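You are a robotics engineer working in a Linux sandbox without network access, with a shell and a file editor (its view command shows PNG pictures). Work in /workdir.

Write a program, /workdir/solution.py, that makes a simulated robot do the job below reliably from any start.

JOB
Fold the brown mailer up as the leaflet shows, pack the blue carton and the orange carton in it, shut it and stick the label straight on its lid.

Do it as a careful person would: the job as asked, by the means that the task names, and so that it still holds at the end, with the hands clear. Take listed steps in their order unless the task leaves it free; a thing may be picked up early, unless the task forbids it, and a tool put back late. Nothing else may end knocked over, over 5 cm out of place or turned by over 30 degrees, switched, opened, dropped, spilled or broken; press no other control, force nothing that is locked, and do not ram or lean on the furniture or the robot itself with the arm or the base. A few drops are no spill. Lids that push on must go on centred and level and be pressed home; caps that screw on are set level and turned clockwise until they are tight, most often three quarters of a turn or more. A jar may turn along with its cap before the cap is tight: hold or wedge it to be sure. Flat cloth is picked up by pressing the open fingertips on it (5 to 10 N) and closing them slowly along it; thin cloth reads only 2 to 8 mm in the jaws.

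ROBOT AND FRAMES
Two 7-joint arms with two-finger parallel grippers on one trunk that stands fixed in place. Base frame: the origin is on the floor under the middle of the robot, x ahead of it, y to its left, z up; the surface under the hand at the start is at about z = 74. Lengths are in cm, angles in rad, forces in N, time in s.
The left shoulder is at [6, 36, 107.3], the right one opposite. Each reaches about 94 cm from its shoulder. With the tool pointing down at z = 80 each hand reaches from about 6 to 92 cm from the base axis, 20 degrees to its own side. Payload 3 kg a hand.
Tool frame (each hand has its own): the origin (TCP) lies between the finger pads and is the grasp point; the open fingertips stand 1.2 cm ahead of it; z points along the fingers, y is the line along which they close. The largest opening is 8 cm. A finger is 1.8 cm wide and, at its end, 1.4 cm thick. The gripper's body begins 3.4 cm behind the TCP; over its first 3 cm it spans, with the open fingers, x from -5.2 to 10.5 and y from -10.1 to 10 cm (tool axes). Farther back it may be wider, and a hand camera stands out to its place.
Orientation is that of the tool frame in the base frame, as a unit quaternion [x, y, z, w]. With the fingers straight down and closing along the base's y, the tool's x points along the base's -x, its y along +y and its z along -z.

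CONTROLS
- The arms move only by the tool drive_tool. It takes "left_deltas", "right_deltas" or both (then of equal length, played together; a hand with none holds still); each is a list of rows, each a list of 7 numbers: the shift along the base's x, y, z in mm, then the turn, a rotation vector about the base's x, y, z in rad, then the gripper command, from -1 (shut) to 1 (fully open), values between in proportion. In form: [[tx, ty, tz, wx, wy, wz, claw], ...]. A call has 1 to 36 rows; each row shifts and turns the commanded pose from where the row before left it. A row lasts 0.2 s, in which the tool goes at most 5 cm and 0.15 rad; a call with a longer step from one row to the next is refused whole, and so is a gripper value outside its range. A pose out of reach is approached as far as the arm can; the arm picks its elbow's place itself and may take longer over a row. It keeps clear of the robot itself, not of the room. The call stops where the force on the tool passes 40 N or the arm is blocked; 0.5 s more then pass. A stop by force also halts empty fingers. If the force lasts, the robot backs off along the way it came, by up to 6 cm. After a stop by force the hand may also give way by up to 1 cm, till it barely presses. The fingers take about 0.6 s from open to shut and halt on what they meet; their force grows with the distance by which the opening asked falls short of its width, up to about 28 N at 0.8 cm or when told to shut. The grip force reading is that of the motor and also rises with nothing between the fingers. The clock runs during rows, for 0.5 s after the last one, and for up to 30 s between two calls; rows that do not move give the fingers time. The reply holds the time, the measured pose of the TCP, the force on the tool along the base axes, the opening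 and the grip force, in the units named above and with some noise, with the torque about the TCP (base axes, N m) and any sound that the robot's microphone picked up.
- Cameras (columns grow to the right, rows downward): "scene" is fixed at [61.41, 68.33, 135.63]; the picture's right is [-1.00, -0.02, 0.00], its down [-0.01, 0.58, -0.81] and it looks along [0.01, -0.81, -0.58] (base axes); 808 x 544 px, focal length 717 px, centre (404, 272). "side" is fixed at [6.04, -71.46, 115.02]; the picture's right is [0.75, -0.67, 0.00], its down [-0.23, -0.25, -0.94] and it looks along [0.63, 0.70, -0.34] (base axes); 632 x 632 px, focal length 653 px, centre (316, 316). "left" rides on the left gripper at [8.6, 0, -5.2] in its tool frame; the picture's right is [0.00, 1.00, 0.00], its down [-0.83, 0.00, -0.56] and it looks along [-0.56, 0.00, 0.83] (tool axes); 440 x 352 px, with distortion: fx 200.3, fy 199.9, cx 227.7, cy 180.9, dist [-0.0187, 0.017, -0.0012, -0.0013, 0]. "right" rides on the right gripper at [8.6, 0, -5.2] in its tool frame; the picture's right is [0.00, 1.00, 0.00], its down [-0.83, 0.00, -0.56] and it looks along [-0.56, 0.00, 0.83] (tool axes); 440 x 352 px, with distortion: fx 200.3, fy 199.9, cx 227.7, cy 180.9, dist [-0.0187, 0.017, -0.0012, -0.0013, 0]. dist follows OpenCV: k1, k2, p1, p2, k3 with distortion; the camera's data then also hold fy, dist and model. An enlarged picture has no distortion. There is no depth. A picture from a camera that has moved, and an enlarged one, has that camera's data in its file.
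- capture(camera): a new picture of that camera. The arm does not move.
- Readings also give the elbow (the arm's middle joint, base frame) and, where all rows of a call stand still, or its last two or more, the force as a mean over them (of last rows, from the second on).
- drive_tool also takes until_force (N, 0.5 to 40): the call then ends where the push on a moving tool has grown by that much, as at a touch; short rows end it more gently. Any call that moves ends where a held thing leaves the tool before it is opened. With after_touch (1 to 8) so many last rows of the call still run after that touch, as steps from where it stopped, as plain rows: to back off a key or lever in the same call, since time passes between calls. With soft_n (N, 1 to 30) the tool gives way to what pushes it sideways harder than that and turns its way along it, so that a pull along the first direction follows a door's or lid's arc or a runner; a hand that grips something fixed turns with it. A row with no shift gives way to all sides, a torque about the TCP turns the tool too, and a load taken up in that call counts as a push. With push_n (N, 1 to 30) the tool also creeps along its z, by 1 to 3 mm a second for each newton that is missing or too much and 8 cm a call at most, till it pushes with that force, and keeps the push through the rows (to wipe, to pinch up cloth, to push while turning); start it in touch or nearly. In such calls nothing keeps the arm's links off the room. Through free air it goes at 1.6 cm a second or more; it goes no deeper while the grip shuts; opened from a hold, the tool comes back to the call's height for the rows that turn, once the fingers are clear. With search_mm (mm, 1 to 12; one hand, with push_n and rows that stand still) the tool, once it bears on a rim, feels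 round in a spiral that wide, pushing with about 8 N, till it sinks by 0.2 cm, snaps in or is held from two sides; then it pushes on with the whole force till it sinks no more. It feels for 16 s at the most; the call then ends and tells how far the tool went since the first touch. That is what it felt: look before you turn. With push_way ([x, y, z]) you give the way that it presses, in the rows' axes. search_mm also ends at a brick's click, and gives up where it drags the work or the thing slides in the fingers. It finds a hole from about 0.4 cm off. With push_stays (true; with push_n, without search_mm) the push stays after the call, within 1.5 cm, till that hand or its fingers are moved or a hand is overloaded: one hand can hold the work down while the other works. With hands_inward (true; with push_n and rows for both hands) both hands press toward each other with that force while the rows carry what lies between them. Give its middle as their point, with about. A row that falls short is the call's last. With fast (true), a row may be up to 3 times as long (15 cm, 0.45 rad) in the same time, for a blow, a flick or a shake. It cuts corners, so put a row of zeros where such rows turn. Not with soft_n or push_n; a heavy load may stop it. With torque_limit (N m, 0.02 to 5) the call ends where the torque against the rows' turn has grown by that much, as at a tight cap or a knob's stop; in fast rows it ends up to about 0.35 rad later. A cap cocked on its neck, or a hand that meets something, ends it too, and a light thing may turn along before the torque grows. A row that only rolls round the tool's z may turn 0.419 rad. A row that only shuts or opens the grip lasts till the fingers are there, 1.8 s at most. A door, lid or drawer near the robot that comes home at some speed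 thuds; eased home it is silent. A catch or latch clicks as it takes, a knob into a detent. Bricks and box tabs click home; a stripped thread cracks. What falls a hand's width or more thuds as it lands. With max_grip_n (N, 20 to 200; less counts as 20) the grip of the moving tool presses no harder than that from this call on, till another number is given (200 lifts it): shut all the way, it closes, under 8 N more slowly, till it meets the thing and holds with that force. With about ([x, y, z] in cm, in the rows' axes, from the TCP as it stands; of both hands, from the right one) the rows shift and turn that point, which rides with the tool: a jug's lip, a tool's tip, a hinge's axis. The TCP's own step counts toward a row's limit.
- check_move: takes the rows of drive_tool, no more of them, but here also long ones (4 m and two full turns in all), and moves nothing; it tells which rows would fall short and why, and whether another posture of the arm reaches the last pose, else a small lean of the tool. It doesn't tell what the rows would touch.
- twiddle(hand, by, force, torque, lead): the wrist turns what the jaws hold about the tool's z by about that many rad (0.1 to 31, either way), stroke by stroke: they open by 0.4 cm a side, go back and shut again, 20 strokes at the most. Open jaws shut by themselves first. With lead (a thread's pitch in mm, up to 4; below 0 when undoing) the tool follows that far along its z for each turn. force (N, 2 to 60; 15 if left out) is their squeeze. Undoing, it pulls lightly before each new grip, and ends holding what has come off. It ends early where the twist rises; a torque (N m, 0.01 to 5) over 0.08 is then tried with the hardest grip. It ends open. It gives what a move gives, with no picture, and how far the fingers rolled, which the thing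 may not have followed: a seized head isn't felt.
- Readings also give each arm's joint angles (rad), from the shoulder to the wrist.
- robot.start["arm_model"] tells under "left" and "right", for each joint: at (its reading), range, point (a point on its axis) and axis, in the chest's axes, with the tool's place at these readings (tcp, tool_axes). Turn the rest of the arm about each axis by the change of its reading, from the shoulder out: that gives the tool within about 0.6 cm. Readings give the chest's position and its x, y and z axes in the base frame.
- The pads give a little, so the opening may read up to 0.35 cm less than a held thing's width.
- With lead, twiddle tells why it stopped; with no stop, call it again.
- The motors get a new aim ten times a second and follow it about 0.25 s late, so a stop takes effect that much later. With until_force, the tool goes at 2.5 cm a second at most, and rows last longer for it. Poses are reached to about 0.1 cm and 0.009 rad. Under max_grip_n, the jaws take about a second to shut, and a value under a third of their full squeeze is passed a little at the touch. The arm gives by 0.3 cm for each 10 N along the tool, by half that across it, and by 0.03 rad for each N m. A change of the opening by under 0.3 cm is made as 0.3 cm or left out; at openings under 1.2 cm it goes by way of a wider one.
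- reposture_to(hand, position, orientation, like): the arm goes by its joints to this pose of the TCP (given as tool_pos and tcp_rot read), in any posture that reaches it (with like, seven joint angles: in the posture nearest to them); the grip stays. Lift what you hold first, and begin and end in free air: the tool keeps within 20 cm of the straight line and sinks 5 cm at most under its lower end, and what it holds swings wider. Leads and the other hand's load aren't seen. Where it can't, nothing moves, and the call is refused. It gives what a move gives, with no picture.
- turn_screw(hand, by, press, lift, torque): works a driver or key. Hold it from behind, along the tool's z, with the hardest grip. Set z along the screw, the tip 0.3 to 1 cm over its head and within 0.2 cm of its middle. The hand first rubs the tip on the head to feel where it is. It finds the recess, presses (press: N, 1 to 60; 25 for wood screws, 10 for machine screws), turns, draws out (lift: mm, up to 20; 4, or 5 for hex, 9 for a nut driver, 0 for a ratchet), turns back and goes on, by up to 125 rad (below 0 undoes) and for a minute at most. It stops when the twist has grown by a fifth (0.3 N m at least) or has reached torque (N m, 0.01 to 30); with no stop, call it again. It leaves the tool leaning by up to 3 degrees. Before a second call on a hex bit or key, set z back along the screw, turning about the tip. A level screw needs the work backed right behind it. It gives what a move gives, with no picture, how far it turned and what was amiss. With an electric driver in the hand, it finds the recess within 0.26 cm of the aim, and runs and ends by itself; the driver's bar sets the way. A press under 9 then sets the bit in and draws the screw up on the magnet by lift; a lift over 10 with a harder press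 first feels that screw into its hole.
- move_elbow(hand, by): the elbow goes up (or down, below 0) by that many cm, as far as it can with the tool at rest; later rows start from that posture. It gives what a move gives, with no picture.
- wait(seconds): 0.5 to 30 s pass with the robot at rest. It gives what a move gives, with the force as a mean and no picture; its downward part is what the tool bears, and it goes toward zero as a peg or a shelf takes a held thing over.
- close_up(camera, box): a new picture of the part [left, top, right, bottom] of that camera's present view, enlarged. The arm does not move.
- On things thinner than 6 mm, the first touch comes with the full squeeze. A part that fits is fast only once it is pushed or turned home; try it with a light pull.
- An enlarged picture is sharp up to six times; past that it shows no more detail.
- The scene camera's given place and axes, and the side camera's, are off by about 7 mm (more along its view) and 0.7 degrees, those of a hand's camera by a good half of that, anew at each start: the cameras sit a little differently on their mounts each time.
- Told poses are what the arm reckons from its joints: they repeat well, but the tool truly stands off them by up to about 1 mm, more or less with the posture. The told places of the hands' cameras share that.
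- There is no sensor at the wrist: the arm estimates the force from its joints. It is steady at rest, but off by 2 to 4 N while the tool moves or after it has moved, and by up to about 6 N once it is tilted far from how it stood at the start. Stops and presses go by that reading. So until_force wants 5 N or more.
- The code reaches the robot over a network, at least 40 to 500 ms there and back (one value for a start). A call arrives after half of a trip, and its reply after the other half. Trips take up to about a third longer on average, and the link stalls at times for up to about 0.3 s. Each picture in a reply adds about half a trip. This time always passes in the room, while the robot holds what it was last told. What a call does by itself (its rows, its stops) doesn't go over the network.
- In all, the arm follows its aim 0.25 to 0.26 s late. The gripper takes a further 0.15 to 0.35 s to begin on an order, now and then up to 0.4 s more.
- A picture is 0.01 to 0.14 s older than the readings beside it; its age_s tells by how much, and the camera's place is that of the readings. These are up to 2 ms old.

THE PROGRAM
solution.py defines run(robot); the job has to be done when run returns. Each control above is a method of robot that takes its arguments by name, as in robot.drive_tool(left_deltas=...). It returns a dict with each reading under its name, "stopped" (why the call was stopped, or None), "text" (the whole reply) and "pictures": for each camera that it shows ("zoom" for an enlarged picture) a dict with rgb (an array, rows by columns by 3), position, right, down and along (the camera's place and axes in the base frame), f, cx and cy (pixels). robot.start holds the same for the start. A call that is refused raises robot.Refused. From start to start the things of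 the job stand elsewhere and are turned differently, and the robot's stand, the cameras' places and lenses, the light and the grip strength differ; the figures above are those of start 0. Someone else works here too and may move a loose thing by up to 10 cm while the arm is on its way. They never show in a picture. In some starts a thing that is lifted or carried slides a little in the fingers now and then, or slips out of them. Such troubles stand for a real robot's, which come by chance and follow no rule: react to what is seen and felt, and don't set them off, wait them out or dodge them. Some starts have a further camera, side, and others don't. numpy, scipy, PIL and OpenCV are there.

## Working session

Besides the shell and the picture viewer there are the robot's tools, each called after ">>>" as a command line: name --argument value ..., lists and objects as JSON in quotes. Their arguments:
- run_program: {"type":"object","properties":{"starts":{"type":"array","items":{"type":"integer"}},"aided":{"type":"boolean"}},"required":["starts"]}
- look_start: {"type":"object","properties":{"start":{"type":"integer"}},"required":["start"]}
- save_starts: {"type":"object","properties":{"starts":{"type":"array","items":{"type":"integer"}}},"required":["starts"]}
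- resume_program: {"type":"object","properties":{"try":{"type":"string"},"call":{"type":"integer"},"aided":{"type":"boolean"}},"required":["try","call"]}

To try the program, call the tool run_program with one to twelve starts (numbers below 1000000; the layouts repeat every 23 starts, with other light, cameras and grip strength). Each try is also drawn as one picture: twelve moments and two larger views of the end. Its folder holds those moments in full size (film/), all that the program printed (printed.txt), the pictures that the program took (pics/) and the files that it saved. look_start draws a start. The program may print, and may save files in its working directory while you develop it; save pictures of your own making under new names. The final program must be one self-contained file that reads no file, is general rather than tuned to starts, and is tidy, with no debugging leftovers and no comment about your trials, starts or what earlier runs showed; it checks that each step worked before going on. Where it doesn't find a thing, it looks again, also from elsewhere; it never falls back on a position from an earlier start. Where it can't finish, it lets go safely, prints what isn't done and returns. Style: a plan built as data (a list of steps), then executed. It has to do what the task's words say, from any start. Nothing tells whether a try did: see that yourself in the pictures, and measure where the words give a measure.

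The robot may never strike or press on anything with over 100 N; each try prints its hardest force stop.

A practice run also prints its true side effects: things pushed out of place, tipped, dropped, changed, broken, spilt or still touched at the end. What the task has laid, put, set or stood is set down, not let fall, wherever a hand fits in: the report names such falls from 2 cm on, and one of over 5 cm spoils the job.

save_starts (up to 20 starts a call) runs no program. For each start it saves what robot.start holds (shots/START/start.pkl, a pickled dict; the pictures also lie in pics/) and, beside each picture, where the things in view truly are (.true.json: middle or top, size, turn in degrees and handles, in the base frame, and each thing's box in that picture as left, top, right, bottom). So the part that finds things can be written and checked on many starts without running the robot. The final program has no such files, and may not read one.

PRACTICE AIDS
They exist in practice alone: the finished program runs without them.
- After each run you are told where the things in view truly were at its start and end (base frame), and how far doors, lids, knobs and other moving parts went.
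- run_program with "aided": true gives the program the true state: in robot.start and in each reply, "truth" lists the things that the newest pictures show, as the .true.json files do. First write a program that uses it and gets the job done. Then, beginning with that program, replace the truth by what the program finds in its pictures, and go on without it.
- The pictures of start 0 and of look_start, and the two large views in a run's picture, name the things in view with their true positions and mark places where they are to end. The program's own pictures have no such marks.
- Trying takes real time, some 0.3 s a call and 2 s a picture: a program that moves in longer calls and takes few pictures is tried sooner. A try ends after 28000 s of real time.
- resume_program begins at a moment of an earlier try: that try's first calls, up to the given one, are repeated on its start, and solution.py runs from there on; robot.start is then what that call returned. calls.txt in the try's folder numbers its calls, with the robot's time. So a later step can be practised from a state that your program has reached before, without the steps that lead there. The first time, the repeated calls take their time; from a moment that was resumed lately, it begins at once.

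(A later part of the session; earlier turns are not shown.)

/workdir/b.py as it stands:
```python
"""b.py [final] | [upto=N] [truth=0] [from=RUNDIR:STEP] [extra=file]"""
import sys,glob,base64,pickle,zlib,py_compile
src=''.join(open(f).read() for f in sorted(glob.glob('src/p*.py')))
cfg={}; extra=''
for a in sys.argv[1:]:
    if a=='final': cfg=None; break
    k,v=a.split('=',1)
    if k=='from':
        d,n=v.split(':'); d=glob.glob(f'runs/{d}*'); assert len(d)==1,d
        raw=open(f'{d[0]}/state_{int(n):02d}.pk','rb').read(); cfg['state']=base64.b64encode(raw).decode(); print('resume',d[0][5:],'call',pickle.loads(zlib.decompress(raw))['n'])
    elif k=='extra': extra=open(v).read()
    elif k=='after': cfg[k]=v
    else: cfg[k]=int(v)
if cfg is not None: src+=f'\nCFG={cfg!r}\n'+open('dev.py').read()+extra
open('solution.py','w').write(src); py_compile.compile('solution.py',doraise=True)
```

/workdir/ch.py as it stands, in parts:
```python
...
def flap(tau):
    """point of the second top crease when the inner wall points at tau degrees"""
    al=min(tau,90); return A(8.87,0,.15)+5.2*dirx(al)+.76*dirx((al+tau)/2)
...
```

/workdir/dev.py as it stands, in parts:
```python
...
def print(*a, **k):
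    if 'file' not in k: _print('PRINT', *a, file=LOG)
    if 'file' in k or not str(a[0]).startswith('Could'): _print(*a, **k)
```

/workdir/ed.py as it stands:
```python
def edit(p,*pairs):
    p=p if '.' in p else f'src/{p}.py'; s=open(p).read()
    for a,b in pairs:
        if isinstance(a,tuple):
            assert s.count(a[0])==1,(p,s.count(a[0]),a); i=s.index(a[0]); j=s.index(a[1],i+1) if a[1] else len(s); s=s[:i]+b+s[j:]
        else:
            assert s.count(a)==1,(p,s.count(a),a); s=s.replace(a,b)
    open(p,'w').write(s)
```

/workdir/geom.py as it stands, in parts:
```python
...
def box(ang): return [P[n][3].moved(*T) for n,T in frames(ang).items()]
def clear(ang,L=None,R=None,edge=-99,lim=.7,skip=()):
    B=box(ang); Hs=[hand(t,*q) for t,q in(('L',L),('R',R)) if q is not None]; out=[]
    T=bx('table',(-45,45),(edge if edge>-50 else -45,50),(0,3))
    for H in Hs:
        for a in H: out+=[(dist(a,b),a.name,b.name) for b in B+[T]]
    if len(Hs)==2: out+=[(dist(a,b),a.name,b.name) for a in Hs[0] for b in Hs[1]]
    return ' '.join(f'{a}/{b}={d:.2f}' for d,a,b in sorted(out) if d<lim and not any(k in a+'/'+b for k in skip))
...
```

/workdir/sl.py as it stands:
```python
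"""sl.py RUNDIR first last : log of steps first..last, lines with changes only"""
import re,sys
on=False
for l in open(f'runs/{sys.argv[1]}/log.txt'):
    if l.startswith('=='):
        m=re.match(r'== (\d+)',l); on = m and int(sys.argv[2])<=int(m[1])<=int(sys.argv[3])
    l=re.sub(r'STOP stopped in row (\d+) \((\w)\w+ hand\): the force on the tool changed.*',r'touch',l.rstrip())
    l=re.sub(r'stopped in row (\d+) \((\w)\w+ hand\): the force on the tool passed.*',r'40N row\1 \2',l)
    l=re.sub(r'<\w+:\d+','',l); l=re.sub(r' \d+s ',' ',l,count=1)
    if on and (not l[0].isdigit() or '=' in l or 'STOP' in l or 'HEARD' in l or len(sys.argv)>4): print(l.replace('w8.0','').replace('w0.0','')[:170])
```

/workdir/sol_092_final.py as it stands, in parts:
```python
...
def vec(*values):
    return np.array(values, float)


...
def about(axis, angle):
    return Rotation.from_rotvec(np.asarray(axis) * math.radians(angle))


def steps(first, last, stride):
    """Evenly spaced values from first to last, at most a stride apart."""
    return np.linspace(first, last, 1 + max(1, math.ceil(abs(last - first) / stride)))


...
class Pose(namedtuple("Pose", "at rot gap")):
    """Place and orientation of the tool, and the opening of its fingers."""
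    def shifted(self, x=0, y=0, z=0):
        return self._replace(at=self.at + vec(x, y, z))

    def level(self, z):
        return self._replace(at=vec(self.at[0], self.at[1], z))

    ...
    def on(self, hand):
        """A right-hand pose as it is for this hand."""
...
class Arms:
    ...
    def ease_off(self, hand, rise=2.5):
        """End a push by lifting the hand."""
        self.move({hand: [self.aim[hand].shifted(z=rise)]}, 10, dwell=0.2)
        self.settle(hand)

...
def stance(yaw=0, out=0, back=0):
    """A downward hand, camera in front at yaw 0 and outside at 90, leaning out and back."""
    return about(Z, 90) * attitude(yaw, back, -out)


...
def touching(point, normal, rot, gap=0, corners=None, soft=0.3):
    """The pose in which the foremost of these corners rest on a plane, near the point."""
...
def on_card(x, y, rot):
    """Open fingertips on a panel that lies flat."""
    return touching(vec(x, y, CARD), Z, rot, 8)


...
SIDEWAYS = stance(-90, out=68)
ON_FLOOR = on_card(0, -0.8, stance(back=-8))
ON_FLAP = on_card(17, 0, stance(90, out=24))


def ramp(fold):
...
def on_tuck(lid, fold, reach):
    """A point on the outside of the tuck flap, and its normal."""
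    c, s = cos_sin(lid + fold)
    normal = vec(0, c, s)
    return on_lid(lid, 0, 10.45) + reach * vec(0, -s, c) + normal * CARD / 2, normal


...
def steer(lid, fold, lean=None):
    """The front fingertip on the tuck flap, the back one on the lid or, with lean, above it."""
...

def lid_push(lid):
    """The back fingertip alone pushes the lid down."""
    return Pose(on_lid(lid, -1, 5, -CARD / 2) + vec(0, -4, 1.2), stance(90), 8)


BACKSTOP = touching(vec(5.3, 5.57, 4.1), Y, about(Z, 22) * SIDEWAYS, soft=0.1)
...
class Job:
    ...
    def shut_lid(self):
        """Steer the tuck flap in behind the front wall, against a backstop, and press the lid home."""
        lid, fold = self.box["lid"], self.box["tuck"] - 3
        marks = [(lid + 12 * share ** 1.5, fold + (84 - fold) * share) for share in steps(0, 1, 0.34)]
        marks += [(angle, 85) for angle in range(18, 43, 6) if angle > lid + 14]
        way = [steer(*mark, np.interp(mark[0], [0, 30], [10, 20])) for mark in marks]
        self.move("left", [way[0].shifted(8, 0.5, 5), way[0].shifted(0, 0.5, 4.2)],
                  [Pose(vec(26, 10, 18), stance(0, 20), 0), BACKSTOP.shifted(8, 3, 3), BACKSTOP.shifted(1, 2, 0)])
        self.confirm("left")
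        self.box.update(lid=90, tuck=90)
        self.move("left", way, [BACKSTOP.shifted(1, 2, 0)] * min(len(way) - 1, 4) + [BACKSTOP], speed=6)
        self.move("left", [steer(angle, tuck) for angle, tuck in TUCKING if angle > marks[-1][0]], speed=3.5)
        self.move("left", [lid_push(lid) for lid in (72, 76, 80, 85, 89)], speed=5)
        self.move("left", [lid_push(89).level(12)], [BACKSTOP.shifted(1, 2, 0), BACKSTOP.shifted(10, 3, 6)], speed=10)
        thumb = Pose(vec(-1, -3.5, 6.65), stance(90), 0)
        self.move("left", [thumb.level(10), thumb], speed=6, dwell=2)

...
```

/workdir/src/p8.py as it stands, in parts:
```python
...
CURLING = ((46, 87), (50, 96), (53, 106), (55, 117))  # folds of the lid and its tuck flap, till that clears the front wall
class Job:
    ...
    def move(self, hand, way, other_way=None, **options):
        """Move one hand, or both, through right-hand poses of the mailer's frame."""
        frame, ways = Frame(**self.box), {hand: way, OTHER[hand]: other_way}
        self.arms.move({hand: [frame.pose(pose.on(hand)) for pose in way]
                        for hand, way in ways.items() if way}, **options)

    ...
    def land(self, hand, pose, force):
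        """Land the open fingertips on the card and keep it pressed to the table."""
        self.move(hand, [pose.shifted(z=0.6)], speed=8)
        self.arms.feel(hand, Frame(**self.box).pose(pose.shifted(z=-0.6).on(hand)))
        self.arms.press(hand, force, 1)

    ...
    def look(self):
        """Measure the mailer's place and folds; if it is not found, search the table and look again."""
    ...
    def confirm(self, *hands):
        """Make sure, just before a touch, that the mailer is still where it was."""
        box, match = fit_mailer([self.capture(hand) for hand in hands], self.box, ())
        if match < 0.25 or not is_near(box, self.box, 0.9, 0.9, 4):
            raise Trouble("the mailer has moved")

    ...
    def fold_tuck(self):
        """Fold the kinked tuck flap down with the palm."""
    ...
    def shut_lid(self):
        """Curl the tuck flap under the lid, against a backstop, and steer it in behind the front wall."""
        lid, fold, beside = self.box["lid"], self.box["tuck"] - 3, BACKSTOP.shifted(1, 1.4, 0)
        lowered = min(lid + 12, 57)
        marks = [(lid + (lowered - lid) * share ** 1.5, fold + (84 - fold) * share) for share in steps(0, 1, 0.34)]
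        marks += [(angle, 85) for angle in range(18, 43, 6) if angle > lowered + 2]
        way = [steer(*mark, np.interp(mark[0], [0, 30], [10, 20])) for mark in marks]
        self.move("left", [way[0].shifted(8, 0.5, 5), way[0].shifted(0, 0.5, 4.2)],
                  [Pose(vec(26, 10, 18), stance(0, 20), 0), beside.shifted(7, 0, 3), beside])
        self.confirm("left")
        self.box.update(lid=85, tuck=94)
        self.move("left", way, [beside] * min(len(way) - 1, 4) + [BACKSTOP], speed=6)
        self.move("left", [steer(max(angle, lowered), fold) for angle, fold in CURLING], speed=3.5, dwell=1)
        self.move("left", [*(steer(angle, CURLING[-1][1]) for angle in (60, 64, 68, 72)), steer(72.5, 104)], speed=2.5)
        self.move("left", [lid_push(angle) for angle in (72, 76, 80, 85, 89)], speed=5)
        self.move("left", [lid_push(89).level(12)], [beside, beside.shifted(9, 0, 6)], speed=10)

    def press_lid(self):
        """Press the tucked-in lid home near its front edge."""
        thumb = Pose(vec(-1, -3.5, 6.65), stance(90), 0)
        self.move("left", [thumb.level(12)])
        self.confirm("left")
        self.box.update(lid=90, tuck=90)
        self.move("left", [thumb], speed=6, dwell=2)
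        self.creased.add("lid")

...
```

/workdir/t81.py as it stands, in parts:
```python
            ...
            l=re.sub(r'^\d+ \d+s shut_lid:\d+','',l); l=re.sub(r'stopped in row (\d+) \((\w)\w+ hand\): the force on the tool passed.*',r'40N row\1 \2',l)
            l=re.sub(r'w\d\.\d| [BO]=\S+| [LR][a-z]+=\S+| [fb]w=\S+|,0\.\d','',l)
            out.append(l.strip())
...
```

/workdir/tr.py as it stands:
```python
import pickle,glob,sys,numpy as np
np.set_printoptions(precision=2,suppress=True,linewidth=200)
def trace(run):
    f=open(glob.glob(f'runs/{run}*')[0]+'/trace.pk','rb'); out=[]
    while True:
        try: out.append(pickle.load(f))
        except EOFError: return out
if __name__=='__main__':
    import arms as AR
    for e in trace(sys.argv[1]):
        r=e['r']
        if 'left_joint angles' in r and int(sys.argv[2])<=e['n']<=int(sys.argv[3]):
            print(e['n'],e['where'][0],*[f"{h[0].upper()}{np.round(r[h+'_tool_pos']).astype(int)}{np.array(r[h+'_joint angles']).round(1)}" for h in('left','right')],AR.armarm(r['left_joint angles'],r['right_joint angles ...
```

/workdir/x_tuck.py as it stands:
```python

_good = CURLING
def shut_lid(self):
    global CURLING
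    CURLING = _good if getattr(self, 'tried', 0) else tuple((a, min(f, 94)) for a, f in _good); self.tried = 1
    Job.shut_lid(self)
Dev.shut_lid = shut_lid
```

```bash
cd /workdir; python3 sl.py 095_start291 19 20 all | sed -E 's/ [BO]=\S+//g' | cut -c1-150
```

```text
== 19 shut the lid (call 331)
332 shut_lid:1637 L[-1,1,0]w7.5 R[1,-1,2]
334 shut_lid:1641 L[-2,0,4]w6.6 R[2,-1,2] bw=91 l=40 tf=85 Lw=86 Rw=86
335 shut_lid:1642 L[-3,1,3]w6.1 l=53 tf=92 Lw=88 Rw=88 M=(57.4,8.0,0.1,-89)
336 shut_lid:1643 L[-6,3,5]w5.7 fw=91 l=70 tf=93 M=(57.7,8.0,0.1,-90)
337 shut_lid:1644 L[-1,1,4] l=84 tf=53 Lw=89 Rw=89 M=(57.5,8.0,0.1,-91)
338 shut_lid:1645 L[0,1,0] R[0,-1,0] l=44 Lw=87 Rw=87 M=(57.4,8.0,0.1,-91)
339 go_home:1133 L[0,1,0] R[0,1,3]
LOOK err [0.02 0.03 0.13] l=44 tf=53 Rw=87
342 shut_lid:1637 L[0,1,0]w7.7 R[2,-1,2]
344 shut_lid:1641 L[-1,1,4]w6.5 R[3,-3,2] l=70 Lw=88 Rw=88 M=(57.5,8.1,0.1,-91)
345 shut_lid:1642 L[-6,1,3]w5.1 bw=90 l=72 M=(58.5,8.6,0.1,-99)
346 shut_lid:1643 L[0,1,2]w5.7 bw=91 l=85 tf=52 Lw=89 Rw=89 M=(58.4,8.7,0.1,-99)
347 shut_lid:1644 L[0,1,4] M=(58.3,8.7,0.1,-100)
348 shut_lid:1645 L[0,1,0] R[0,0,1] l=50 Lw=88 Rw=88 M=(58.2,8.7,0.1,-100)
349 go_home:1133 L[-1,1,2] R[0,1,2]
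LOOK err [-0.02 -0.05  0.36] l=50
352 shut_lid:1637 L[1,1,-1]w7.7 R[2,0,3]
354 shut_lid:1641 L[-1,1,3]w6.5 R[1,-1,2] l=70 tf=53
355 shut_lid:1642 L[-6,3,3]w5.1 bw=90 l=72 M=(59.2,9.0,0.1,-106)
356 shut_lid:1643 L[0,0,3]w5.6 bw=91 l=86 tf=51 Lw=89 Rw=89 M=(59.1,9.1,0.1,-107)
357 shut_lid:1644 L[-1,2,2] l=85 M=(59.0,9.1,0.1,-107)
358 shut_lid:1645 L[0,1,0] R[2,0,1] l=52 Lw=88 Rw=88 M=(59.0,9.1,0.1,-108)
359 go_home:1133 L[-1,0,0] R[0,0,2]
LOOK err [-0.09  0.01  0.69]
GAVE UP shut the lid every try has failed
PRINT GAVE UP shut the lid every try has failed
```

```bash
cd /workdir; python3 - <<'E'
from ed import edit
edit('p6',('''def lid_push(lid):''','''def under_tuck(lid, fold):
    """Closed fingers that reach in from the side, under the tuck flap."""
    point, normal = on_tuck(lid, fold, 3.4)
    return Pose(point - 1.8 * normal + 6.8 * X, SIDEWAYS, 0)


def lid_push(lid):'''))
edit('p8',('''    def shut_lid(self):
''','''    def reopen_lid(self):
        """Raise a lid that has been left half shut."""
        way = [under_tuck(lid, self.box["tuck"]) for lid in steps(self.box["lid"] + 5, -12, 10)]
        self.box["lid"] = 10
        self.move("right", [way[0].shifted(x=12, z=6), way[0].shifted(x=6)])
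        self.move("right", way, speed=7, dwell=4)
        self.move("right", [way[-2], way[-3], way[-4], way[-4].shifted(x=8)], speed=10)
        self.look()

    def shut_lid(self):
'''),
('''        lid, fold, beside = self.box["lid"]''','''        if self.box["lid"] > 25:
            self.reopen_lid()
        lid, fold, beside = self.box["lid"]'''),
('''        lowered = min(lid + 12, 57)
        marks = [(lid + (lowered - lid) * share ** 1.5,''','''        marks = [(lid + 12 * share ** 1.5,'''),
('if angle > lowered + 2]','if angle > lid + 14]'),
('[steer(max(angle, lowered), fold) for angle, fold in CURLING]','[steer(*mark) for mark in CURLING]'))
E
python3 b.py from=088_start291:16 upto=21 scene=0 tries=2 extra=x_tuck.py "after=job.places['closing']=closing_place(job.places['edge'],job.places['bench'],job.obstacles)"; python3 - <<'E'
from ds import *
import geom
for l,t in((44,53),(52,51),(58,45),(30,50)):
  for a,b in((l+5,l),(l,l),(20,20),(-12,-12)):
    p=under_tuck(a,t); ang=dict(fw=90,bw=90,l=b,tf=t,rlw=86,llw=86,**{s+k:90 for s in'rl' for k in('fe','be','ow','wt','iw')})
    print(l,t,a,geom.clear(ang,R=(p.at,p.rot,0),lim=.8))
E
```

```text
resume 088_start291 call 297
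44 53 49 Rshin+/rlw=0.48 Rtip+/rlw=0.74
44 53 44 Rshin-/tf=0.36 Rshin+/tf=0.36 Rtip-/tf=0.37 Rtip+/tf=0.42 Rshin+/rlw=0.54 Rshin+/l=0.68 Rtip+/rlw=0.74
44 53 20 Rshin+/tf=-0.05 Rtip+/tf=0.09 Rtip-/tf=0.47 Rshin-/tf=0.59 Rshin+/rlw=0.74
44 53 -12 Rtip+/tf=-0.11 Rshin+/tf=0.09 Rtip-/tf=0.68
52 51 57 Rshin+/rlw=0.52 Rroot+/rlw=0.69
52 51 52 Rshin-/tf=0.31 Rtip-/tf=0.32 Rshin+/tf=0.43 Rtip+/tf=0.43 Rshin+/rlw=0.54 Rshin+/l=0.70 Rroot+/rlw=0.71
52 51 20 Rshin+/tf=-0.05 Rtip+/tf=0.06 Rtip-/tf=0.48 Rshin-/tf=0.64
52 51 -12 Rtip+/tf=-0.11 Rshin+/tf=0.11 Rtip-/tf=0.70
58 45 63 Rshin+/rlw=0.74 Rroot+/rlw=0.75
58 45 58 Rshin-/tf=0.31 Rtip-/tf=0.32 Rshin+/tf=0.43 Rtip+/tf=0.43 Rshin+/l=0.70 Rshin+/rlw=0.74 Rroot+/rlw=0.78
58 45 20 Rshin+/tf=-0.07 Rtip+/tf=-0.03 Rtip-/tf=0.46 Rshin-/tf=0.70
58 45 -12 Rtip+/tf=-0.12 Rshin+/tf=0.17
30 50 35 Rshin+/tf=0.65 Rshin+/rlw=0.76
30 50 30 Rshin+/tf=0.05 Rtip+/tf=0.22 Rtip-/tf=0.43 Rshin-/tf=0.58 Rshin+/rlw=0.78
30 50 20 Rshin+/tf=-0.08 Rtip+/tf=0.04 Rtip-/tf=0.47 Rshin-/tf=0.66
30 50 -12 Rtip+/tf=-0.11 Rshin+/tf=0.12 Rtip-/tf=0.73
```

>>> resume_program --try "088_start291" --call 297 --aided true

```text
start 291: the program ran to its end; ended at 767 s after 58 calls; force stops 0; side effects: none; picture: runs/096_start291/film.png
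truly, at the start (base frame, cm): brown mailer middle [61.4, 11.4, 74.1], turned -163.0 degrees; blue carton middle [48.6, -24.6, 75.1], turned 69.0 degrees; brown mailer inside top [61.5, 11.1, 74.3], turned -163.0 degrees; orange carton middle [60.5, -28.7, 75.1], turned 91.0 degrees; label middle [51.9, 32.8, 81.5], turned -68.0 degrees; label feeder middle [56.2, 34.5, 77.7], turned -68.0 degrees; brown mailer right front ear middle [48.7, 15.8, 74.1], turned to -0.0 degrees (shut 90.0, open 0.0); brown mailer right lid wing middle [57.0, -6.8, 74.1], turned to 0.0 degrees (shut 90.0, open 0.0); brown mailer front wall middle [59.0, 19.1, 74.1], turned to 0.0 degrees (shut 90.0, open 0.0); brown mailer tuck flap middle [68.4, -11.0, 74.1], turned to -0.0 degrees (shut 90.0, open 0.0); brown mailer right outer wall middle [50.5, 8.0, 74.1], turned to -0.0 degrees (shut 90.0, open 0.0); brown mailer right wall top middle [47.6, 7.1, 74.1], turned to 0.0 degrees (shut 90.0, open 0.0); brown mailer lid middle [66.2, -3.8, 74.1], turned to -0.0 degrees (shut 90.0, open 0.0); brown mailer right inner wall middle [44.8, 6.2, 74.1], turned to 0.0 degrees (shut 90.0, open 0.0); brown mailer right back ear middle [53.4, 0.6, 74.1], turned to 0.0 degrees (shut 90.0, open 0.0); brown mailer left front ear middle [69.4, 22.2, 74.1], turned to -0.0 degrees (shut 90.0, open 0.0)
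truly, at the end (base frame, cm): brown mailer middle [57.7, 0.4, 74.1], turned -85.0 degrees; blue carton middle [57.8, 3.7, 75.4], turned 96.0 degrees; orange carton middle [58.3, -2.3, 75.4], turned 95.0 degrees; label middle [51.9, 32.8, 81.5], turned -68.0 degrees; brown mailer right lid wing middle [59.4, -7.5, 82.9], turned to 82.2 degrees (shut 90.0, open 0.0); label feeder middle [56.2, 34.5, 77.7], turned -68.0 degrees; brown mailer left lid wing middle [57.9, 8.3, 82.9], turned to 85.0 degrees (shut 90.0, open 0.0); brown mailer right wall top middle [58.5, -8.1, 79.5], turned to 89.7 degrees (shut 90.0, open 0.0); brown mailer left wall top middle [57.0, 8.8, 79.5], turned to 89.7 degrees (shut 90.0, open 0.0); brown mailer right outer wall middle [58.5, -8.5, 76.8], turned to 89.5 degrees (shut 90.0, open 0.0); brown mailer right inner wall middle [58.5, -7.8, 76.9], turned to 89.5 degrees (shut 90.0, open 0.0); brown mailer left outer wall middle [56.9, 9.2, 76.8], turned to 89.5 degrees (shut 90.0, open 0.0); brown mailer left inner wall middle [57.0, 8.5, 76.9], turned to 89.5 degrees (shut 90.0, open 0.0); brown mailer tuck flap middle [55.3, 0.1, 88.9], turned to 41.5 degrees (shut 90.0, open 0.0); brown mailer lid middle [60.3, 0.6, 83.9], turned to 32.5 degrees (shut 90.0, open 0.0); brown mailer back wall middle [63.1, 0.8, 76.8], turned to 90.0 degrees (shut 90.0, open 0.0)
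truly, parts that move: brown mailer right front ear turns from 90 (shut) to 0 (open) degrees: -0 at the start, -0 to 89.5 on the way, 89.5 at the end; brown mailer right lid wing turns from 90 (shut) to 0 (open) degrees: 0 at the start, 0 to 88.6 on the way, 82.2 at the end; brown mailer front wall turns from 90 (shut) to 0 (open) degrees: 0 at the start, 0 to 91.4 on the way, 90.6 at the end; brown mailer tuck flap turns from 90 (shut) to 0 (open) degrees: -0 at the start, -0 to 92.3 on the way, 41.5 at the end; brown mailer right outer wall turns from 90 (shut) to 0 (open) degrees: -0 at the start, -0 to 89.5 on the way, 89.5 at the end; brown mailer right wall top turns from 90 (shut) to 0 (open) degrees: 0 at the start, 0 to 89.8 on the way, 89.7 at the end; brown mailer lid turns from 90 (shut) to 0 (open) degrees: -0 at the start, -3 to 85.5 on the way, 32.5 at the end; brown mailer right inner wall turns from 90 (shut) to 0 (open) degrees: 0 at the start, 0 to 89.5 on the way, 89.5 at the end
GAVE UP shut the lid every try has failed
```

```bash
cd /workdir; python3 sl.py 096_start291 19 20 all | sed -E 's/ [BO]=\S+//g' | cut -c1-150
```

```text
== 19 shut the lid (call 331)
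332 shut_lid:1653 L[-1,0,0]w7.7 R[2,-2,1]
334 shut_lid:1657 L[-2,0,3]w6.6 R[1,-1,0] bw=91 l=40 tf=83 Lw=86 Rw=86
335 shut_lid:1658 L[-4,1,2]w6.1 l=54 tf=91 Lw=88 Rw=88 M=(57.4,8.1,0.1,-89)
336 shut_lid:1659 L[-7,2,4]w5.7 fw=91 l=72 tf=92 M=(57.7,8.1,0.1,-90)
337 shut_lid:1660 L[0,0,4] bw=92 l=86 tf=52 Lw=89 Rw=89 M=(57.4,8.1,0.1,-91)
338 shut_lid:1661 L[-1,0,1] R[2,0,1] bw=91 l=45 Lw=87 Rw=87 M=(57.3,8.1,0.1,-91)
339 go_home:1139 L[-1,2,0] R[0,0,2]
LOOK err [ 0.01 -0.    0.42] l=45 tf=52 Lw=87(-9) Rw=87
342 reopen_lid:1640 R[0,-1,2]
343 reopen_lid:1641 R[0,-1,1] bw=90 l=23 tf=45 Lw=85 Rw=82 M=(61.4,5.4,1.7,-67,t10)
344 reopen_lid:1641 R[0,-1,1]
345 reopen_lid:1642 R[1,-1,1] l=22 tf=42 M=(57.8,0.4,0.2,-85)
346 go_home:1139 L[-1,1,1] R[0,1,2] l=32 M=(57.7,0.4,0.1,-85)
LOOK err [ 0.01 -0.04  0.52] l=32 tf=42 Lw=85(-7) Rw=82(-13)
349 shut_lid:1653 L[-2,1,0] R[1,-1,1]  STOP stopped in row 24 (right hand): the arm was blocked; the commanded pose is now the measured one
PRINT Could not shut the lid this time: stopped in row 24 (right hand): the arm was blocked; the commanded pose is now the measured one.
352 let_go:1163 R[1,0,1]
353 let_go:1164 R[1,0,4]
354 go_home:1139 L[0,1,0] R[0,0,2]
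LOOK err [ 0.02 -0.11  0.36] Rw=82(-14)
GAVE UP shut the lid every try has failed
PRINT GAVE UP shut the lid every try has failed
```

```bash
cd /workdir; python3 - <<'E'
from ed import edit
edit('p6',('''ON_FLAP = on_card(17, 0, stance(90, out=24))
''','''ON_FLAP = on_card(17, 0, stance(90, out=24))
ON_CORNER = touching(vec(8.3, -5.7, 5.5), Z, stance(90, out=35))
'''),('on_tuck(lid, fold, 3.4)','on_tuck(lid, fold, 3.1)'))
edit('p8',(('    def reopen_lid(self):','    def shut_lid(self):'),'''    def reopen_lid(self):
        """Raise a lid that has been left half shut, and fold its tuck flap again."""
        way = [under_tuck(lid, self.box["tuck"]) for lid in steps(self.box["lid"] + 5, -14, 9)]
        self.move("left", [ON_CORNER.shifted(8, -2, 8), ON_CORNER.shifted(3, -1, 3)],
                  [way[0].shifted(x=12, z=6), way[0].shifted(x=6)])
        self.land("left", ON_CORNER, 10)
        self.box["lid"] = 5
        self.move("right", way, speed=7, dwell=3)
        self.move("right", [*way[-2:-5:-1], way[-4].shifted(x=8)], speed=10)
        self.arms.ease_off("left")
        self.look()
        self.fold_tuck()
        self.look()

'''))
E
python3 b.py from=088_start291:16 upto=21 scene=0 tries=2 extra=x_tuck.py "after=job.places['closing']=closing_place(job.places['edge'],job.places['bench'],job.obstacles)"; python3 - <<'E'
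from ds import *
import geom
for l,t in((44,53),(52,51),(58,45),(30,50),(10,40)):
    ang=dict(fw=90,bw=90,l=l,tf=t,rlw=86,llw=86,**{s+k:90 for s in'rl' for k in('fe','be','ow','wt','iw')})
    for dz in (0,2.5):
        p=ON_CORNER.shifted(z=dz).on('left'); print(l,t,dz,geom.clear(ang,L=(p.at,p.rot,0),lim=.6))
E
```

```text
resume 088_start291 call 297
44 53 0 Ltip+/lwt=0.00 Ltip+/fw=0.07 Ltip-/fw=0.13 Ltip+/liw=0.17 Ltip+/lfe=0.27 Lblk/tf=0.32 Lshin+/llw=0.33 Ltip-/lfe=0.33 Ltip+/low=0.35 Ltip-/low=0.35 Ltip-/liw=0.50 Ltip-/lwt=0.50 Lroot+/llw=0.58
44 53 2.5 
52 51 0 Ltip+/lwt=0.00 Ltip+/fw=0.07 Ltip-/fw=0.13 Ltip+/liw=0.17 Ltip+/lfe=0.27 Ltip-/lfe=0.33 Ltip+/low=0.35 Ltip-/low=0.35 Lshin+/llw=0.37 Ltip-/liw=0.50 Ltip-/lwt=0.50 Ltip+/llw=0.53 Lroot+/llw=0.58
52 51 2.5 
58 45 0 Ltip+/lwt=0.00 Ltip+/fw=0.07 Ltip-/fw=0.13 Ltip+/liw=0.17 Ltip+/lfe=0.27 Ltip-/lfe=0.33 Lshin+/llw=0.35 Ltip+/low=0.35 Ltip-/low=0.35 Ltip+/llw=0.39 Ltip-/liw=0.50 Ltip-/lwt=0.50 Lroot+/llw=0.59
58 45 2.5 Ltip+/tf=0.33 Ltip-/tf=0.33 Lshin+/l=0.42
30 50 0 Ltip+/lwt=0.00 Ltip+/fw=0.07 Ltip-/fw=0.13 Ltip+/liw=0.17 Ltip+/lfe=0.27 Ltip-/lfe=0.33 Ltip+/low=0.35 Ltip-/low=0.35 Ltip-/liw=0.50 Ltip-/lwt=0.50
30 50 2.5 
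10 40 0 Ltip+/lwt=0.00 Ltip+/fw=0.07 Ltip-/fw=0.13 Ltip+/liw=0.17 Ltip+/lfe=0.27 Ltip-/lfe=0.33 Ltip+/low=0.35 Ltip-/low=0.35 Ltip-/liw=0.50 Ltip-/lwt=0.50
10 40 2.5 
```

>>> resume_program --try "088_start291" --call 297 --aided true

```text
start 291: the program ran to its end; ended at 746 s after 54 calls; force stops 1, the hardest at 40 N; side effects: none; picture: runs/097_start291/film.png
truly, at the start (base frame, cm): brown mailer middle [61.4, 11.4, 74.1], turned -163.0 degrees; blue carton middle [48.6, -24.6, 75.1], turned 69.0 degrees; brown mailer inside top [61.5, 11.1, 74.3], turned -163.0 degrees; orange carton middle [60.5, -28.7, 75.1], turned 91.0 degrees; label middle [51.9, 32.8, 81.5], turned -68.0 degrees; label feeder middle [56.2, 34.5, 77.7], turned -68.0 degrees; brown mailer right front ear middle [48.7, 15.8, 74.1], turned to -0.0 degrees (shut 90.0, open 0.0); brown mailer right lid wing middle [57.0, -6.8, 74.1], turned to 0.0 degrees (shut 90.0, open 0.0); brown mailer front wall middle [59.0, 19.1, 74.1], turned to 0.0 degrees (shut 90.0, open 0.0); brown mailer tuck flap middle [68.4, -11.0, 74.1], turned to -0.0 degrees (shut 90.0, open 0.0); brown mailer right outer wall middle [50.5, 8.0, 74.1], turned to -0.0 degrees (shut 90.0, open 0.0); brown mailer right wall top middle [47.6, 7.1, 74.1], turned to 0.0 degrees (shut 90.0, open 0.0); brown mailer lid middle [66.2, -3.8, 74.1], turned to -0.0 degrees (shut 90.0, open 0.0); brown mailer right inner wall middle [44.8, 6.2, 74.1], turned to 0.0 degrees (shut 90.0, open 0.0); brown mailer right back ear middle [53.4, 0.6, 74.1], turned to 0.0 degrees (shut 90.0, open 0.0); brown mailer left front ear middle [69.4, 22.2, 74.1], turned to -0.0 degrees (shut 90.0, open 0.0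)
truly, at the end (base frame, cm): brown mailer middle [57.3, 8.1, 74.1], turned -91.0 degrees; blue carton middle [57.7, 11.4, 75.4], turned 90.0 degrees; orange carton middle [57.5, 5.4, 75.4], turned 89.0 degrees; label middle [51.9, 32.8, 81.5], turned -68.0 degrees; label feeder middle [56.2, 34.5, 77.7], turned -68.0 degrees; brown mailer left lid wing middle [57.5, 15.9, 81.8], turned to 87.1 degrees (shut 90.0, open 0.0); brown mailer right lid wing middle [57.3, 0.3, 81.8], turned to 87.1 degrees (shut 90.0, open 0.0); brown mailer left wall top middle [57.4, 16.6, 79.5], turned to 89.7 degrees (shut 90.0, open 0.0); brown mailer right wall top middle [57.2, -0.4, 79.5], turned to 89.7 degrees (shut 90.0, open 0.0); brown mailer left outer wall middle [57.4, 16.9, 76.8], turned to 89.5 degrees (shut 90.0, open 0.0); brown mailer right outer wall middle [57.2, -0.8, 76.8], turned to 89.5 degrees (shut 90.0, open 0.0); brown mailer left inner wall middle [57.4, 16.2, 76.9], turned to 89.5 degrees (shut 90.0, open 0.0); brown mailer lid middle [58.8, 8.1, 83.1], turned to 44.6 degrees (shut 90.0, open 0.0); brown mailer tuck flap middle [52.8, 8.1, 86.4], turned to 52.1 degrees (shut 90.0, open 0.0); leaflet middle [89.5, -10.9, 87.3], turned -109.0 degrees; brown mailer back wall middle [62.6, 8.0, 76.8], turned to 91.3 degrees (shut 90.0, open 0.0)
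truly, parts that move: brown mailer right front ear turns from 90 (shut) to 0 (open) degrees: -0 at the start, -0 to 89.5 on the way, 89.5 at the end; brown mailer right lid wing turns from 90 (shut) to 0 (open) degrees: 0 at the start, 0 to 88.6 on the way, 87.1 at the end; brown mailer front wall turns from 90 (shut) to 0 (open) degrees: 0 at the start, 0 to 91.4 on the way, 90.8 at the end; brown mailer tuck flap turns from 90 (shut) to 0 (open) degrees: -0 at the start, -0 to 92 on the way, 52.1 at the end; brown mailer right outer wall turns from 90 (shut) to 0 (open) degrees: -0 at the start, -0 to 89.5 on the way, 89.5 at the end; brown mailer right wall top turns from 90 (shut) to 0 (open) degrees: 0 at the start, 0 to 89.8 on the way, 89.7 at the end; brown mailer lid turns from 90 (shut) to 0 (open) degrees: -0 at the start, -3.1 to 84.8 on the way, 44.6 at the end; brown mailer right inner wall turns from 90 (shut) to 0 (open) degrees: 0 at the start, 0 to 89.5 on the way, 89.5 at the end
GAVE UP shut the lid every try has failed
```

```bash
cd /workdir; python3 sl.py 097_start291 19 20 all | sed -E 's/ [BO]=\S+//g' | cut -c1-150
```

```text
== 19 shut the lid (call 331)
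332 shut_lid:1659 L[0,0,0]w7.7 R[1,-2,3]
334 shut_lid:1663 L[-2,2,3]w6.6 R[2,-1,1] bw=91 l=40 tf=84 Lw=86 Rw=86
335 shut_lid:1664 L[-3,1,5]w6.1 l=54 tf=91 Lw=88 Rw=88 M=(57.3,8.1,0.1,-90)
336 shut_lid:1665 L[-7,1,4]w5.7 fw=91 l=71 tf=92 M=(57.6,8.0,0.1,-90)
337 shut_lid:1666 L[2,1,3] bw=92 l=85 tf=52 Lw=89 Rw=89 M=(57.3,8.1,0.1,-91)
338 shut_lid:1667 L[-1,2,0] R[2,-1,1] bw=91 l=45 Lw=87 Rw=87
339 go_home:1140 L[-1,1,0] R[1,2,2]
LOOK err [ 0.02 -0.02  0.47] l=45 tf=52 Rw=87
342 reopen_lid:1640 L[1,2,2] R[0,0,2]
343 land:1174 L[-1,2,1]w0.6  STOP 40N row3 l
PRINT Could not shut the lid this time: 40N row3 l
346 let_go:1164 L[0,2,1]w2.1
347 let_go:1165 L[0,1,0]w2.1
348 let_go:1164 R[1,-1,2]
349 let_go:1165 R[1,1,2]
350 go_home:1140 L[-1,1,0] R[0,0,3]
LOOK err [-0.   -0.1   0.55]
GAVE UP shut the lid every try has failed
PRINT GAVE UP shut the lid every try has failed
```

```bash
cd /workdir; ls runs/097_start291/pics | grep -E 'scene.png' | tail -1; cp runs/097_start291/pics/$(ls runs/097_start291/pics | grep -E 'scene.png' | tail -1) v/a.png; python3 - <<'E'
from ed import edit
edit('p8',('self.move("left", [ON_CORNER.shifted(8, -2, 8)','self.move("right", [ON_CORNER.shifted(8, -2, 8)'),
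('self.land("left", ON_CORNER, 10)','self.land("right", ON_CORNER, 10)'),
('self.move("right", way, speed=7, dwell=3)','self.move("left", way, speed=7, dwell=3)'),
('''self.move("right", [*way[-2:-5:-1], way[-4].shifted(x=8)], speed=10)
        self.arms.ease_off("left")''','''self.move("left", [*way[-2:-5:-1], way[-4].shifted(x=8)], speed=10)
        self.arms.ease_off("right")'''))
E
python3 b.py from=088_start291:16 upto=21 scene=0 tries=2 extra=x_tuck.py "after=job.places['closing']=closing_place(job.places['edge'],job.places['bench'],job.obstacles)"
```

```text
391_scene.png
resume 088_start291 call 297
```

View /workdir/v/a.png

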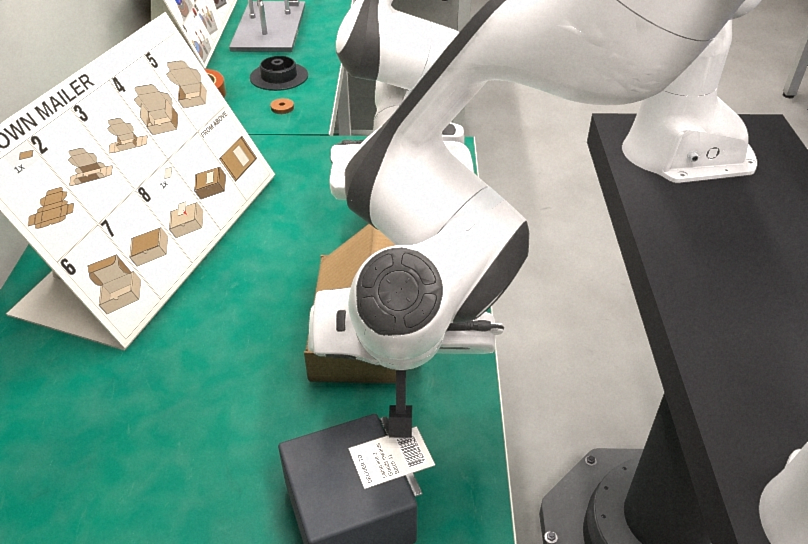

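>>> resume_program --try "088_start291" --call 297 --aided true

```text
start 291: the program ran to its end; ended at 746 s after 53 calls; force stops 1, the hardest at 40 N; side effects: none; picture: runs/098_start291/film.png
truly, at the start (base frame, cm): brown mailer middle [61.4, 11.4, 74.1], turned -163.0 degrees; blue carton middle [48.6, -24.6, 75.1], turned 69.0 degrees; brown mailer inside top [61.5, 11.1, 74.3], turned -163.0 degrees; orange carton middle [60.5, -28.7, 75.1], turned 91.0 degrees; label middle [51.9, 32.8, 81.5], turned -68.0 degrees; label feeder middle [56.2, 34.5, 77.7], turned -68.0 degrees; brown mailer right front ear middle [48.7, 15.8, 74.1], turned to -0.0 degrees (shut 90.0, open 0.0); brown mailer right lid wing middle [57.0, -6.8, 74.1], turned to 0.0 degrees (shut 90.0, open 0.0); brown mailer front wall middle [59.0, 19.1, 74.1], turned to 0.0 degrees (shut 90.0, open 0.0); brown mailer tuck flap middle [68.4, -11.0, 74.1], turned to -0.0 degrees (shut 90.0, open 0.0); brown mailer right outer wall middle [50.5, 8.0, 74.1], turned to -0.0 degrees (shut 90.0, open 0.0); brown mailer right wall top middle [47.6, 7.1, 74.1], turned to 0.0 degrees (shut 90.0, open 0.0); brown mailer lid middle [66.2, -3.8, 74.1], turned to -0.0 degrees (shut 90.0, open 0.0); brown mailer right inner wall middle [44.8, 6.2, 74.1], turned to 0.0 degrees (shut 90.0, open 0.0); brown mailer right back ear middle [53.4, 0.6, 74.1], turned to 0.0 degrees (shut 90.0, open 0.0); brown mailer left front ear middle [69.4, 22.2, 74.1], turned to -0.0 degrees (shut 90.0, open 0.0)
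truly, at the end (base frame, cm): brown mailer middle [57.3, 8.0, 74.1], turned -90.0 degrees; blue carton middle [57.6, 11.3, 75.4], turned 90.0 degrees; orange carton middle [57.5, 5.3, 75.4], turned 90.0 degrees; label middle [51.9, 32.8, 81.5], turned -68.0 degrees; label feeder middle [56.2, 34.5, 77.7], turned -68.0 degrees; brown mailer right lid wing middle [57.4, 0.2, 81.8], turned to 87.1 degrees (shut 90.0, open 0.0); brown mailer left lid wing middle [57.4, 15.8, 81.8], turned to 87.1 degrees (shut 90.0, open 0.0); brown mailer right wall top middle [57.3, -0.5, 79.5], turned to 89.7 degrees (shut 90.0, open 0.0); brown mailer left wall top middle [57.2, 16.5, 79.5], turned to 89.7 degrees (shut 90.0, open 0.0); brown mailer right outer wall middle [57.3, -0.8, 76.8], turned to 89.5 degrees (shut 90.0, open 0.0); brown mailer left outer wall middle [57.2, 16.9, 76.8], turned to 89.5 degrees (shut 90.0, open 0.0); brown mailer lid middle [58.8, 8.0, 83.1], turned to 44.2 degrees (shut 90.0, open 0.0); brown mailer tuck flap middle [52.8, 8.0, 86.4], turned to 54.1 degrees (shut 90.0, open 0.0); leaflet middle [89.5, -10.9, 87.3], turned -109.0 degrees; brown mailer back wall middle [62.6, 8.0, 76.8], turned to 91.3 degrees (shut 90.0, open 0.0); brown mailer front wall middle [51.9, 8.0, 76.8], turned to 90.7 degrees (shut 90.0, open 0.0)
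truly, parts that move: brown mailer right front ear turns from 90 (shut) to 0 (open) degrees: -0 at the start, -0 to 89.5 on the way, 89.5 at the end; brown mailer right lid wing turns from 90 (shut) to 0 (open) degrees: 0 at the start, 0 to 88.6 on the way, 87.1 at the end; brown mailer front wall turns from 90 (shut) to 0 (open) degrees: 0 at the start, 0 to 91.5 on the way, 90.7 at the end; brown mailer tuck flap turns from 90 (shut) to 0 (open) degrees: -0 at the start, -0 to 95.5 on the way, 54.1 at the end; brown mailer right outer wall turns from 90 (shut) to 0 (open) degrees: -0 at the start, -0 to 89.5 on the way, 89.5 at the end; brown mailer right wall top turns from 90 (shut) to 0 (open) degrees: 0 at the start, 0 to 89.8 on the way, 89.7 at the end; brown mailer lid turns from 90 (shut) to 0 (open) degrees: -0 at the start, -2.9 to 84.4 on the way, 44.2 at the end; brown mailer right inner wall turns from 90 (shut) to 0 (open) degrees: 0 at the start, 0 to 89.5 on the way, 89.5 at the end
GAVE UP shut the lid every try has failed
```

```bash
cd /workdir; python3 sl.py 098_start291 19 20 all | sed -E 's/ [BO]=\S+//g' | cut -c1-150 | tail -n +9
```

```text
LOOK err [0.01 0.05 0.1 ] l=44 tf=55 Lw=87(-6) Rw=87
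342 reopen_lid:1640 L[0,2,0] R[1,0,4] tf=54 STOP 40N row25 l
PRINT Could not shut the lid this time: 40N row25 l
345 let_go:1164 L[-1,2,1]
346 let_go:1165 L[0,1,0]
347 let_go:1164 R[-1,-1,4]
348 let_go:1165 R[0,1,2]
349 go_home:1140 L[0,0,1] R[-1,2,3]
LOOK err [-0.01  0.01  0.17]
GAVE UP shut the lid every try has failed
PRINT GAVE UP shut the lid every try has failed
```

```bash
cd /workdir; python3 - <<'E'
import cv2,numpy as np,glob
a=cv2.imread(sorted(glob.glob('runs/098_start291/pics/*scene.png'))[-1]); b=cv2.imread(sorted(glob.glob('runs/098_start291/pics/*side.png'))[-1])
a=cv2.copyMakeBorder(a,0,632-a.shape[0],0,0,0)
cv2.imwrite('v/a.png',np.hstack([a,b]))
E
python3 tr.py 098_start291 339 346
```

```text
339 go_home:1140 L[63 32 94][ 0.3  0.3 -0.3  2.1  0.6  0.9 -2. ] R[ 63 -16  94][-0.   0.3  0.3  2.1  0.4  0.7 -1.6] (34.5, 'bulge', 'bulge')
342 reopen_lid:1640 L[52 22 85][ 0.2  0.5 -0.3  2.3  1.5  1.3  0.4] R[50 -4 85][-0.   0.4  0.6  2.3  1.1  0.3 -2.1] (30.8, 'wrist', 'wrist')
345 let_go:1164 L[52 22 85][ 0.2  0.5 -0.3  2.3  1.5  1.3  0.4] R[50 -4 85][-0.   0.4  0.6  2.3  1.1  0.3 -2.1] (30.8, 'wrist', 'wrist')
346 let_go:1165 L[52 29 88][ 0.1  0.4 -0.4  2.3  1.3  1.4  0.4] R[50 -4 85][-0.   0.4  0.6  2.3  1.1  0.3 -2.1] (38.0, 'wrist', 'wrist')
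```

View /workdir/v/a.png

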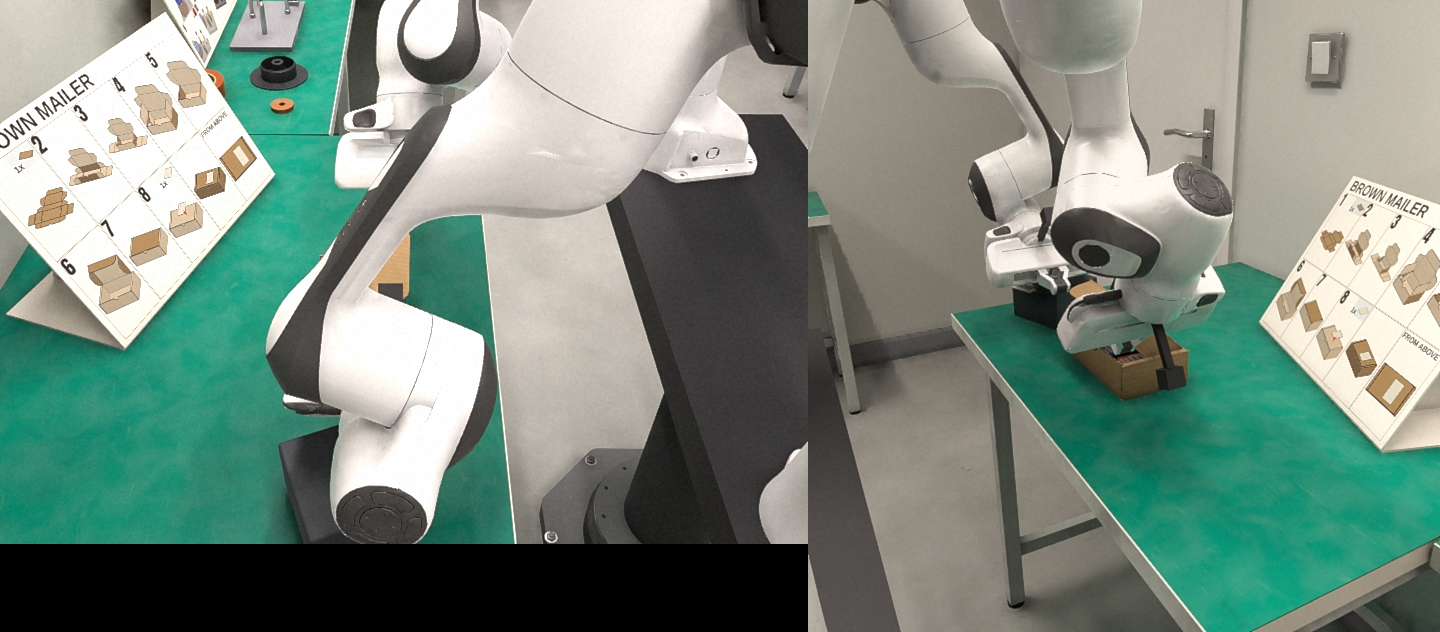

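```bash
cd /workdir; python3 - <<'E'
from ed import edit
edit('p6',('''ON_CORNER = touching(vec(8.3, -5.7, 5.5), Z, stance(90, out=35))
''',''),(('def under_tuck(','def lid_push('),'''def tuck_hook(lid, fold):
    """The front finger's pad against the tuck flap's free edge, the back finger above the lid."""
    rot = about(X, np.interp(lid, [36, 55], [-10, 0]))
    return Pose(on_tuck(lid, fold, 4.75)[0] + rot.apply([-1, 4, 0.2]), rot * stance(90), 8)


'''))
edit('p8',(('    def reopen_lid(self):','    def press_lid(self):'),'''    def shut_lid(self):
        """Curl the tuck flap under the lid, against a backstop, and steer it in behind the front wall."""
        way, beside = lid_lowering(self.box["lid"], self.box["tuck"]), BACKSTOP.shifted(1, 1.4, 0)
        self.move("left", [way[0].shifted(8, 0.5, 5), way[0].shifted(0, 0.5, 4.2)],
                  [Pose(vec(26, 10, 18), stance(0, 20), 0), beside.shifted(7, 0, 3), beside])
        self.confirm("left")
        self.box.update(lid=85, tuck=94)
        self.move("left", way, [beside] * (len(way) - 6) + [BACKSTOP], speed=6)
        self.move("left", [steer(*mark) for mark in CURLING], speed=3.5, dwell=1)
        self.move("left", [*(steer(lid, CURLING[-1][1]) for lid in (60, 64, 68, 72)), steer(72.5, 104)], speed=2.5)
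        self.move("left", [lid_push(lid) for lid in (72, 76, 80, 85, 89)], speed=5)
        self.move("left", [lid_push(89).level(12)], [beside, beside.shifted(9, 0, 6)], speed=10)

'''))
edit('p6',('def lid_push(','''def lid_lowering(lid, fold):
    """The way that squares the tuck flap and brings the lid half down; a limp lid's flap is pushed by its edge."""
    if lid > 25:
        marks = zip(np.linspace(lid, 35, 4), np.linspace(fold, 95, 4))
        return [tuck_hook(lid, fold).shifted(y=-1.2), *(tuck_hook(*mark) for mark in marks), steer(42, 92)]
    marks = [(lid + 12 * share ** 1.5, fold - 3 + (87 - fold) * share) for share in steps(0, 1, 0.34)]
    marks += [(angle, 85) for angle in range(18, 43, 6) if angle > lid + 14]
    return [steer(*mark, np.interp(mark[0], [0, 30], [10, 20])) for mark in marks]


def lid_push('''))
E
python3 b.py from=088_start291:16 upto=21 scene=0 tries=2 extra=x_tuck.py "after=job.places['closing']=closing_place(job.places['edge'],job.places['bench'],job.obstacles)"; python3 - <<'E'
from ds import *
import geom
print(len(lid_lowering(0,49)),len(lid_lowering(44,53)))
for l,t in((44,53),(52,51),(30,50)):
    W=lid_lowering(l,t); M=[(l,t),*zip(np.linspace(l,35,4),np.linspace(t,95,4)),(42,92)]
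    for p,(a,b) in zip(W,M):
        ang=dict(fw=90,bw=90,l=a,tf=b,rlw=86,llw=86,**{s+k:90 for s in'rl' for k in('fe','be','ow','wt','iw')})
        p=p.on('left'); print(round(a),round(b),geom.clear(ang,L=(p.at,p.rot,p.gap),lim=.8))
E
```

```text
resume 088_start291 call 297
9 6
44 53 Ltip+/l=-0.14
44 53 Ltip-/tf=0.00 Ltip+/l=0.55 Lshin-/tf=0.80
41 67 Ltip-/tf=0.00 Ltip+/l=0.10 Lshin-/tf=0.80
38 81 Ltip+/l=-0.09 Ltip-/tf=0.00 Lbody/l=0.52 Lbody/tf=0.57 Lshin-/tf=0.80
35 95 Lbody/l=-0.05 Lbody/tf=-0.00 Ltip-/tf=0.00 Ltip+/l=0.05 Lshin-/tf=0.80
42 92 Ltip+/l=-0.00 Ltip-/tf=0.00
52 51 Ltip+/l=-0.14
52 51 Ltip-/tf=0.00 Ltip+/l=0.20 Lshin-/tf=0.80
46 66 Ltip+/l=-0.15 Ltip-/tf=0.00 Lshin-/tf=0.80
41 80 Ltip+/l=-0.08 Ltip-/tf=0.00 Lbody/l=0.46 Lbody/tf=0.56 Lshin-/tf=0.80
35 95 Lbody/l=-0.05 Lbody/tf=-0.00 Ltip-/tf=0.00 Ltip+/l=0.05 Lshin-/tf=0.80
42 92 Ltip+/l=-0.00 Ltip-/tf=0.00
30 50 Ltip+/l=0.75
30 50 Ltip-/tf=-0.00
32 65 Ltip-/tf=0.00 Lshin-/tf=0.80
33 80 Ltip-/tf=0.00 Ltip+/l=0.33 Lbody/tf=0.74 Lbody/l=0.76 Lshin-/tf=0.80
35 95 Lbody/l=-0.05 Lbody/tf=-0.00 Ltip-/tf=0.00 Ltip+/l=0.05 Lshin-/tf=0.80
42 92 Ltip+/l=-0.00 Ltip-/tf=0.00
```

```bash
cd /workdir; python3 - <<'E'
from ed import edit
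edit('p6',('np.linspace(lid, 35, 4), np.linspace(fold, 95, 4)','np.linspace(lid, 37, 4), np.linspace(fold, 84, 4)'),('steer(42, 92)]','steer(42, 90)]'),('[36, 55], [-10, 0]','[36, 53], [-9, 0]'))
E
python3 b.py from=088_start291:16 upto=21 scene=0 tries=2 extra=x_tuck.py "after=job.places['closing']=closing_place(job.places['edge'],job.places['bench'],job.obstacles)"
```

```text
resume 088_start291 call 297
```

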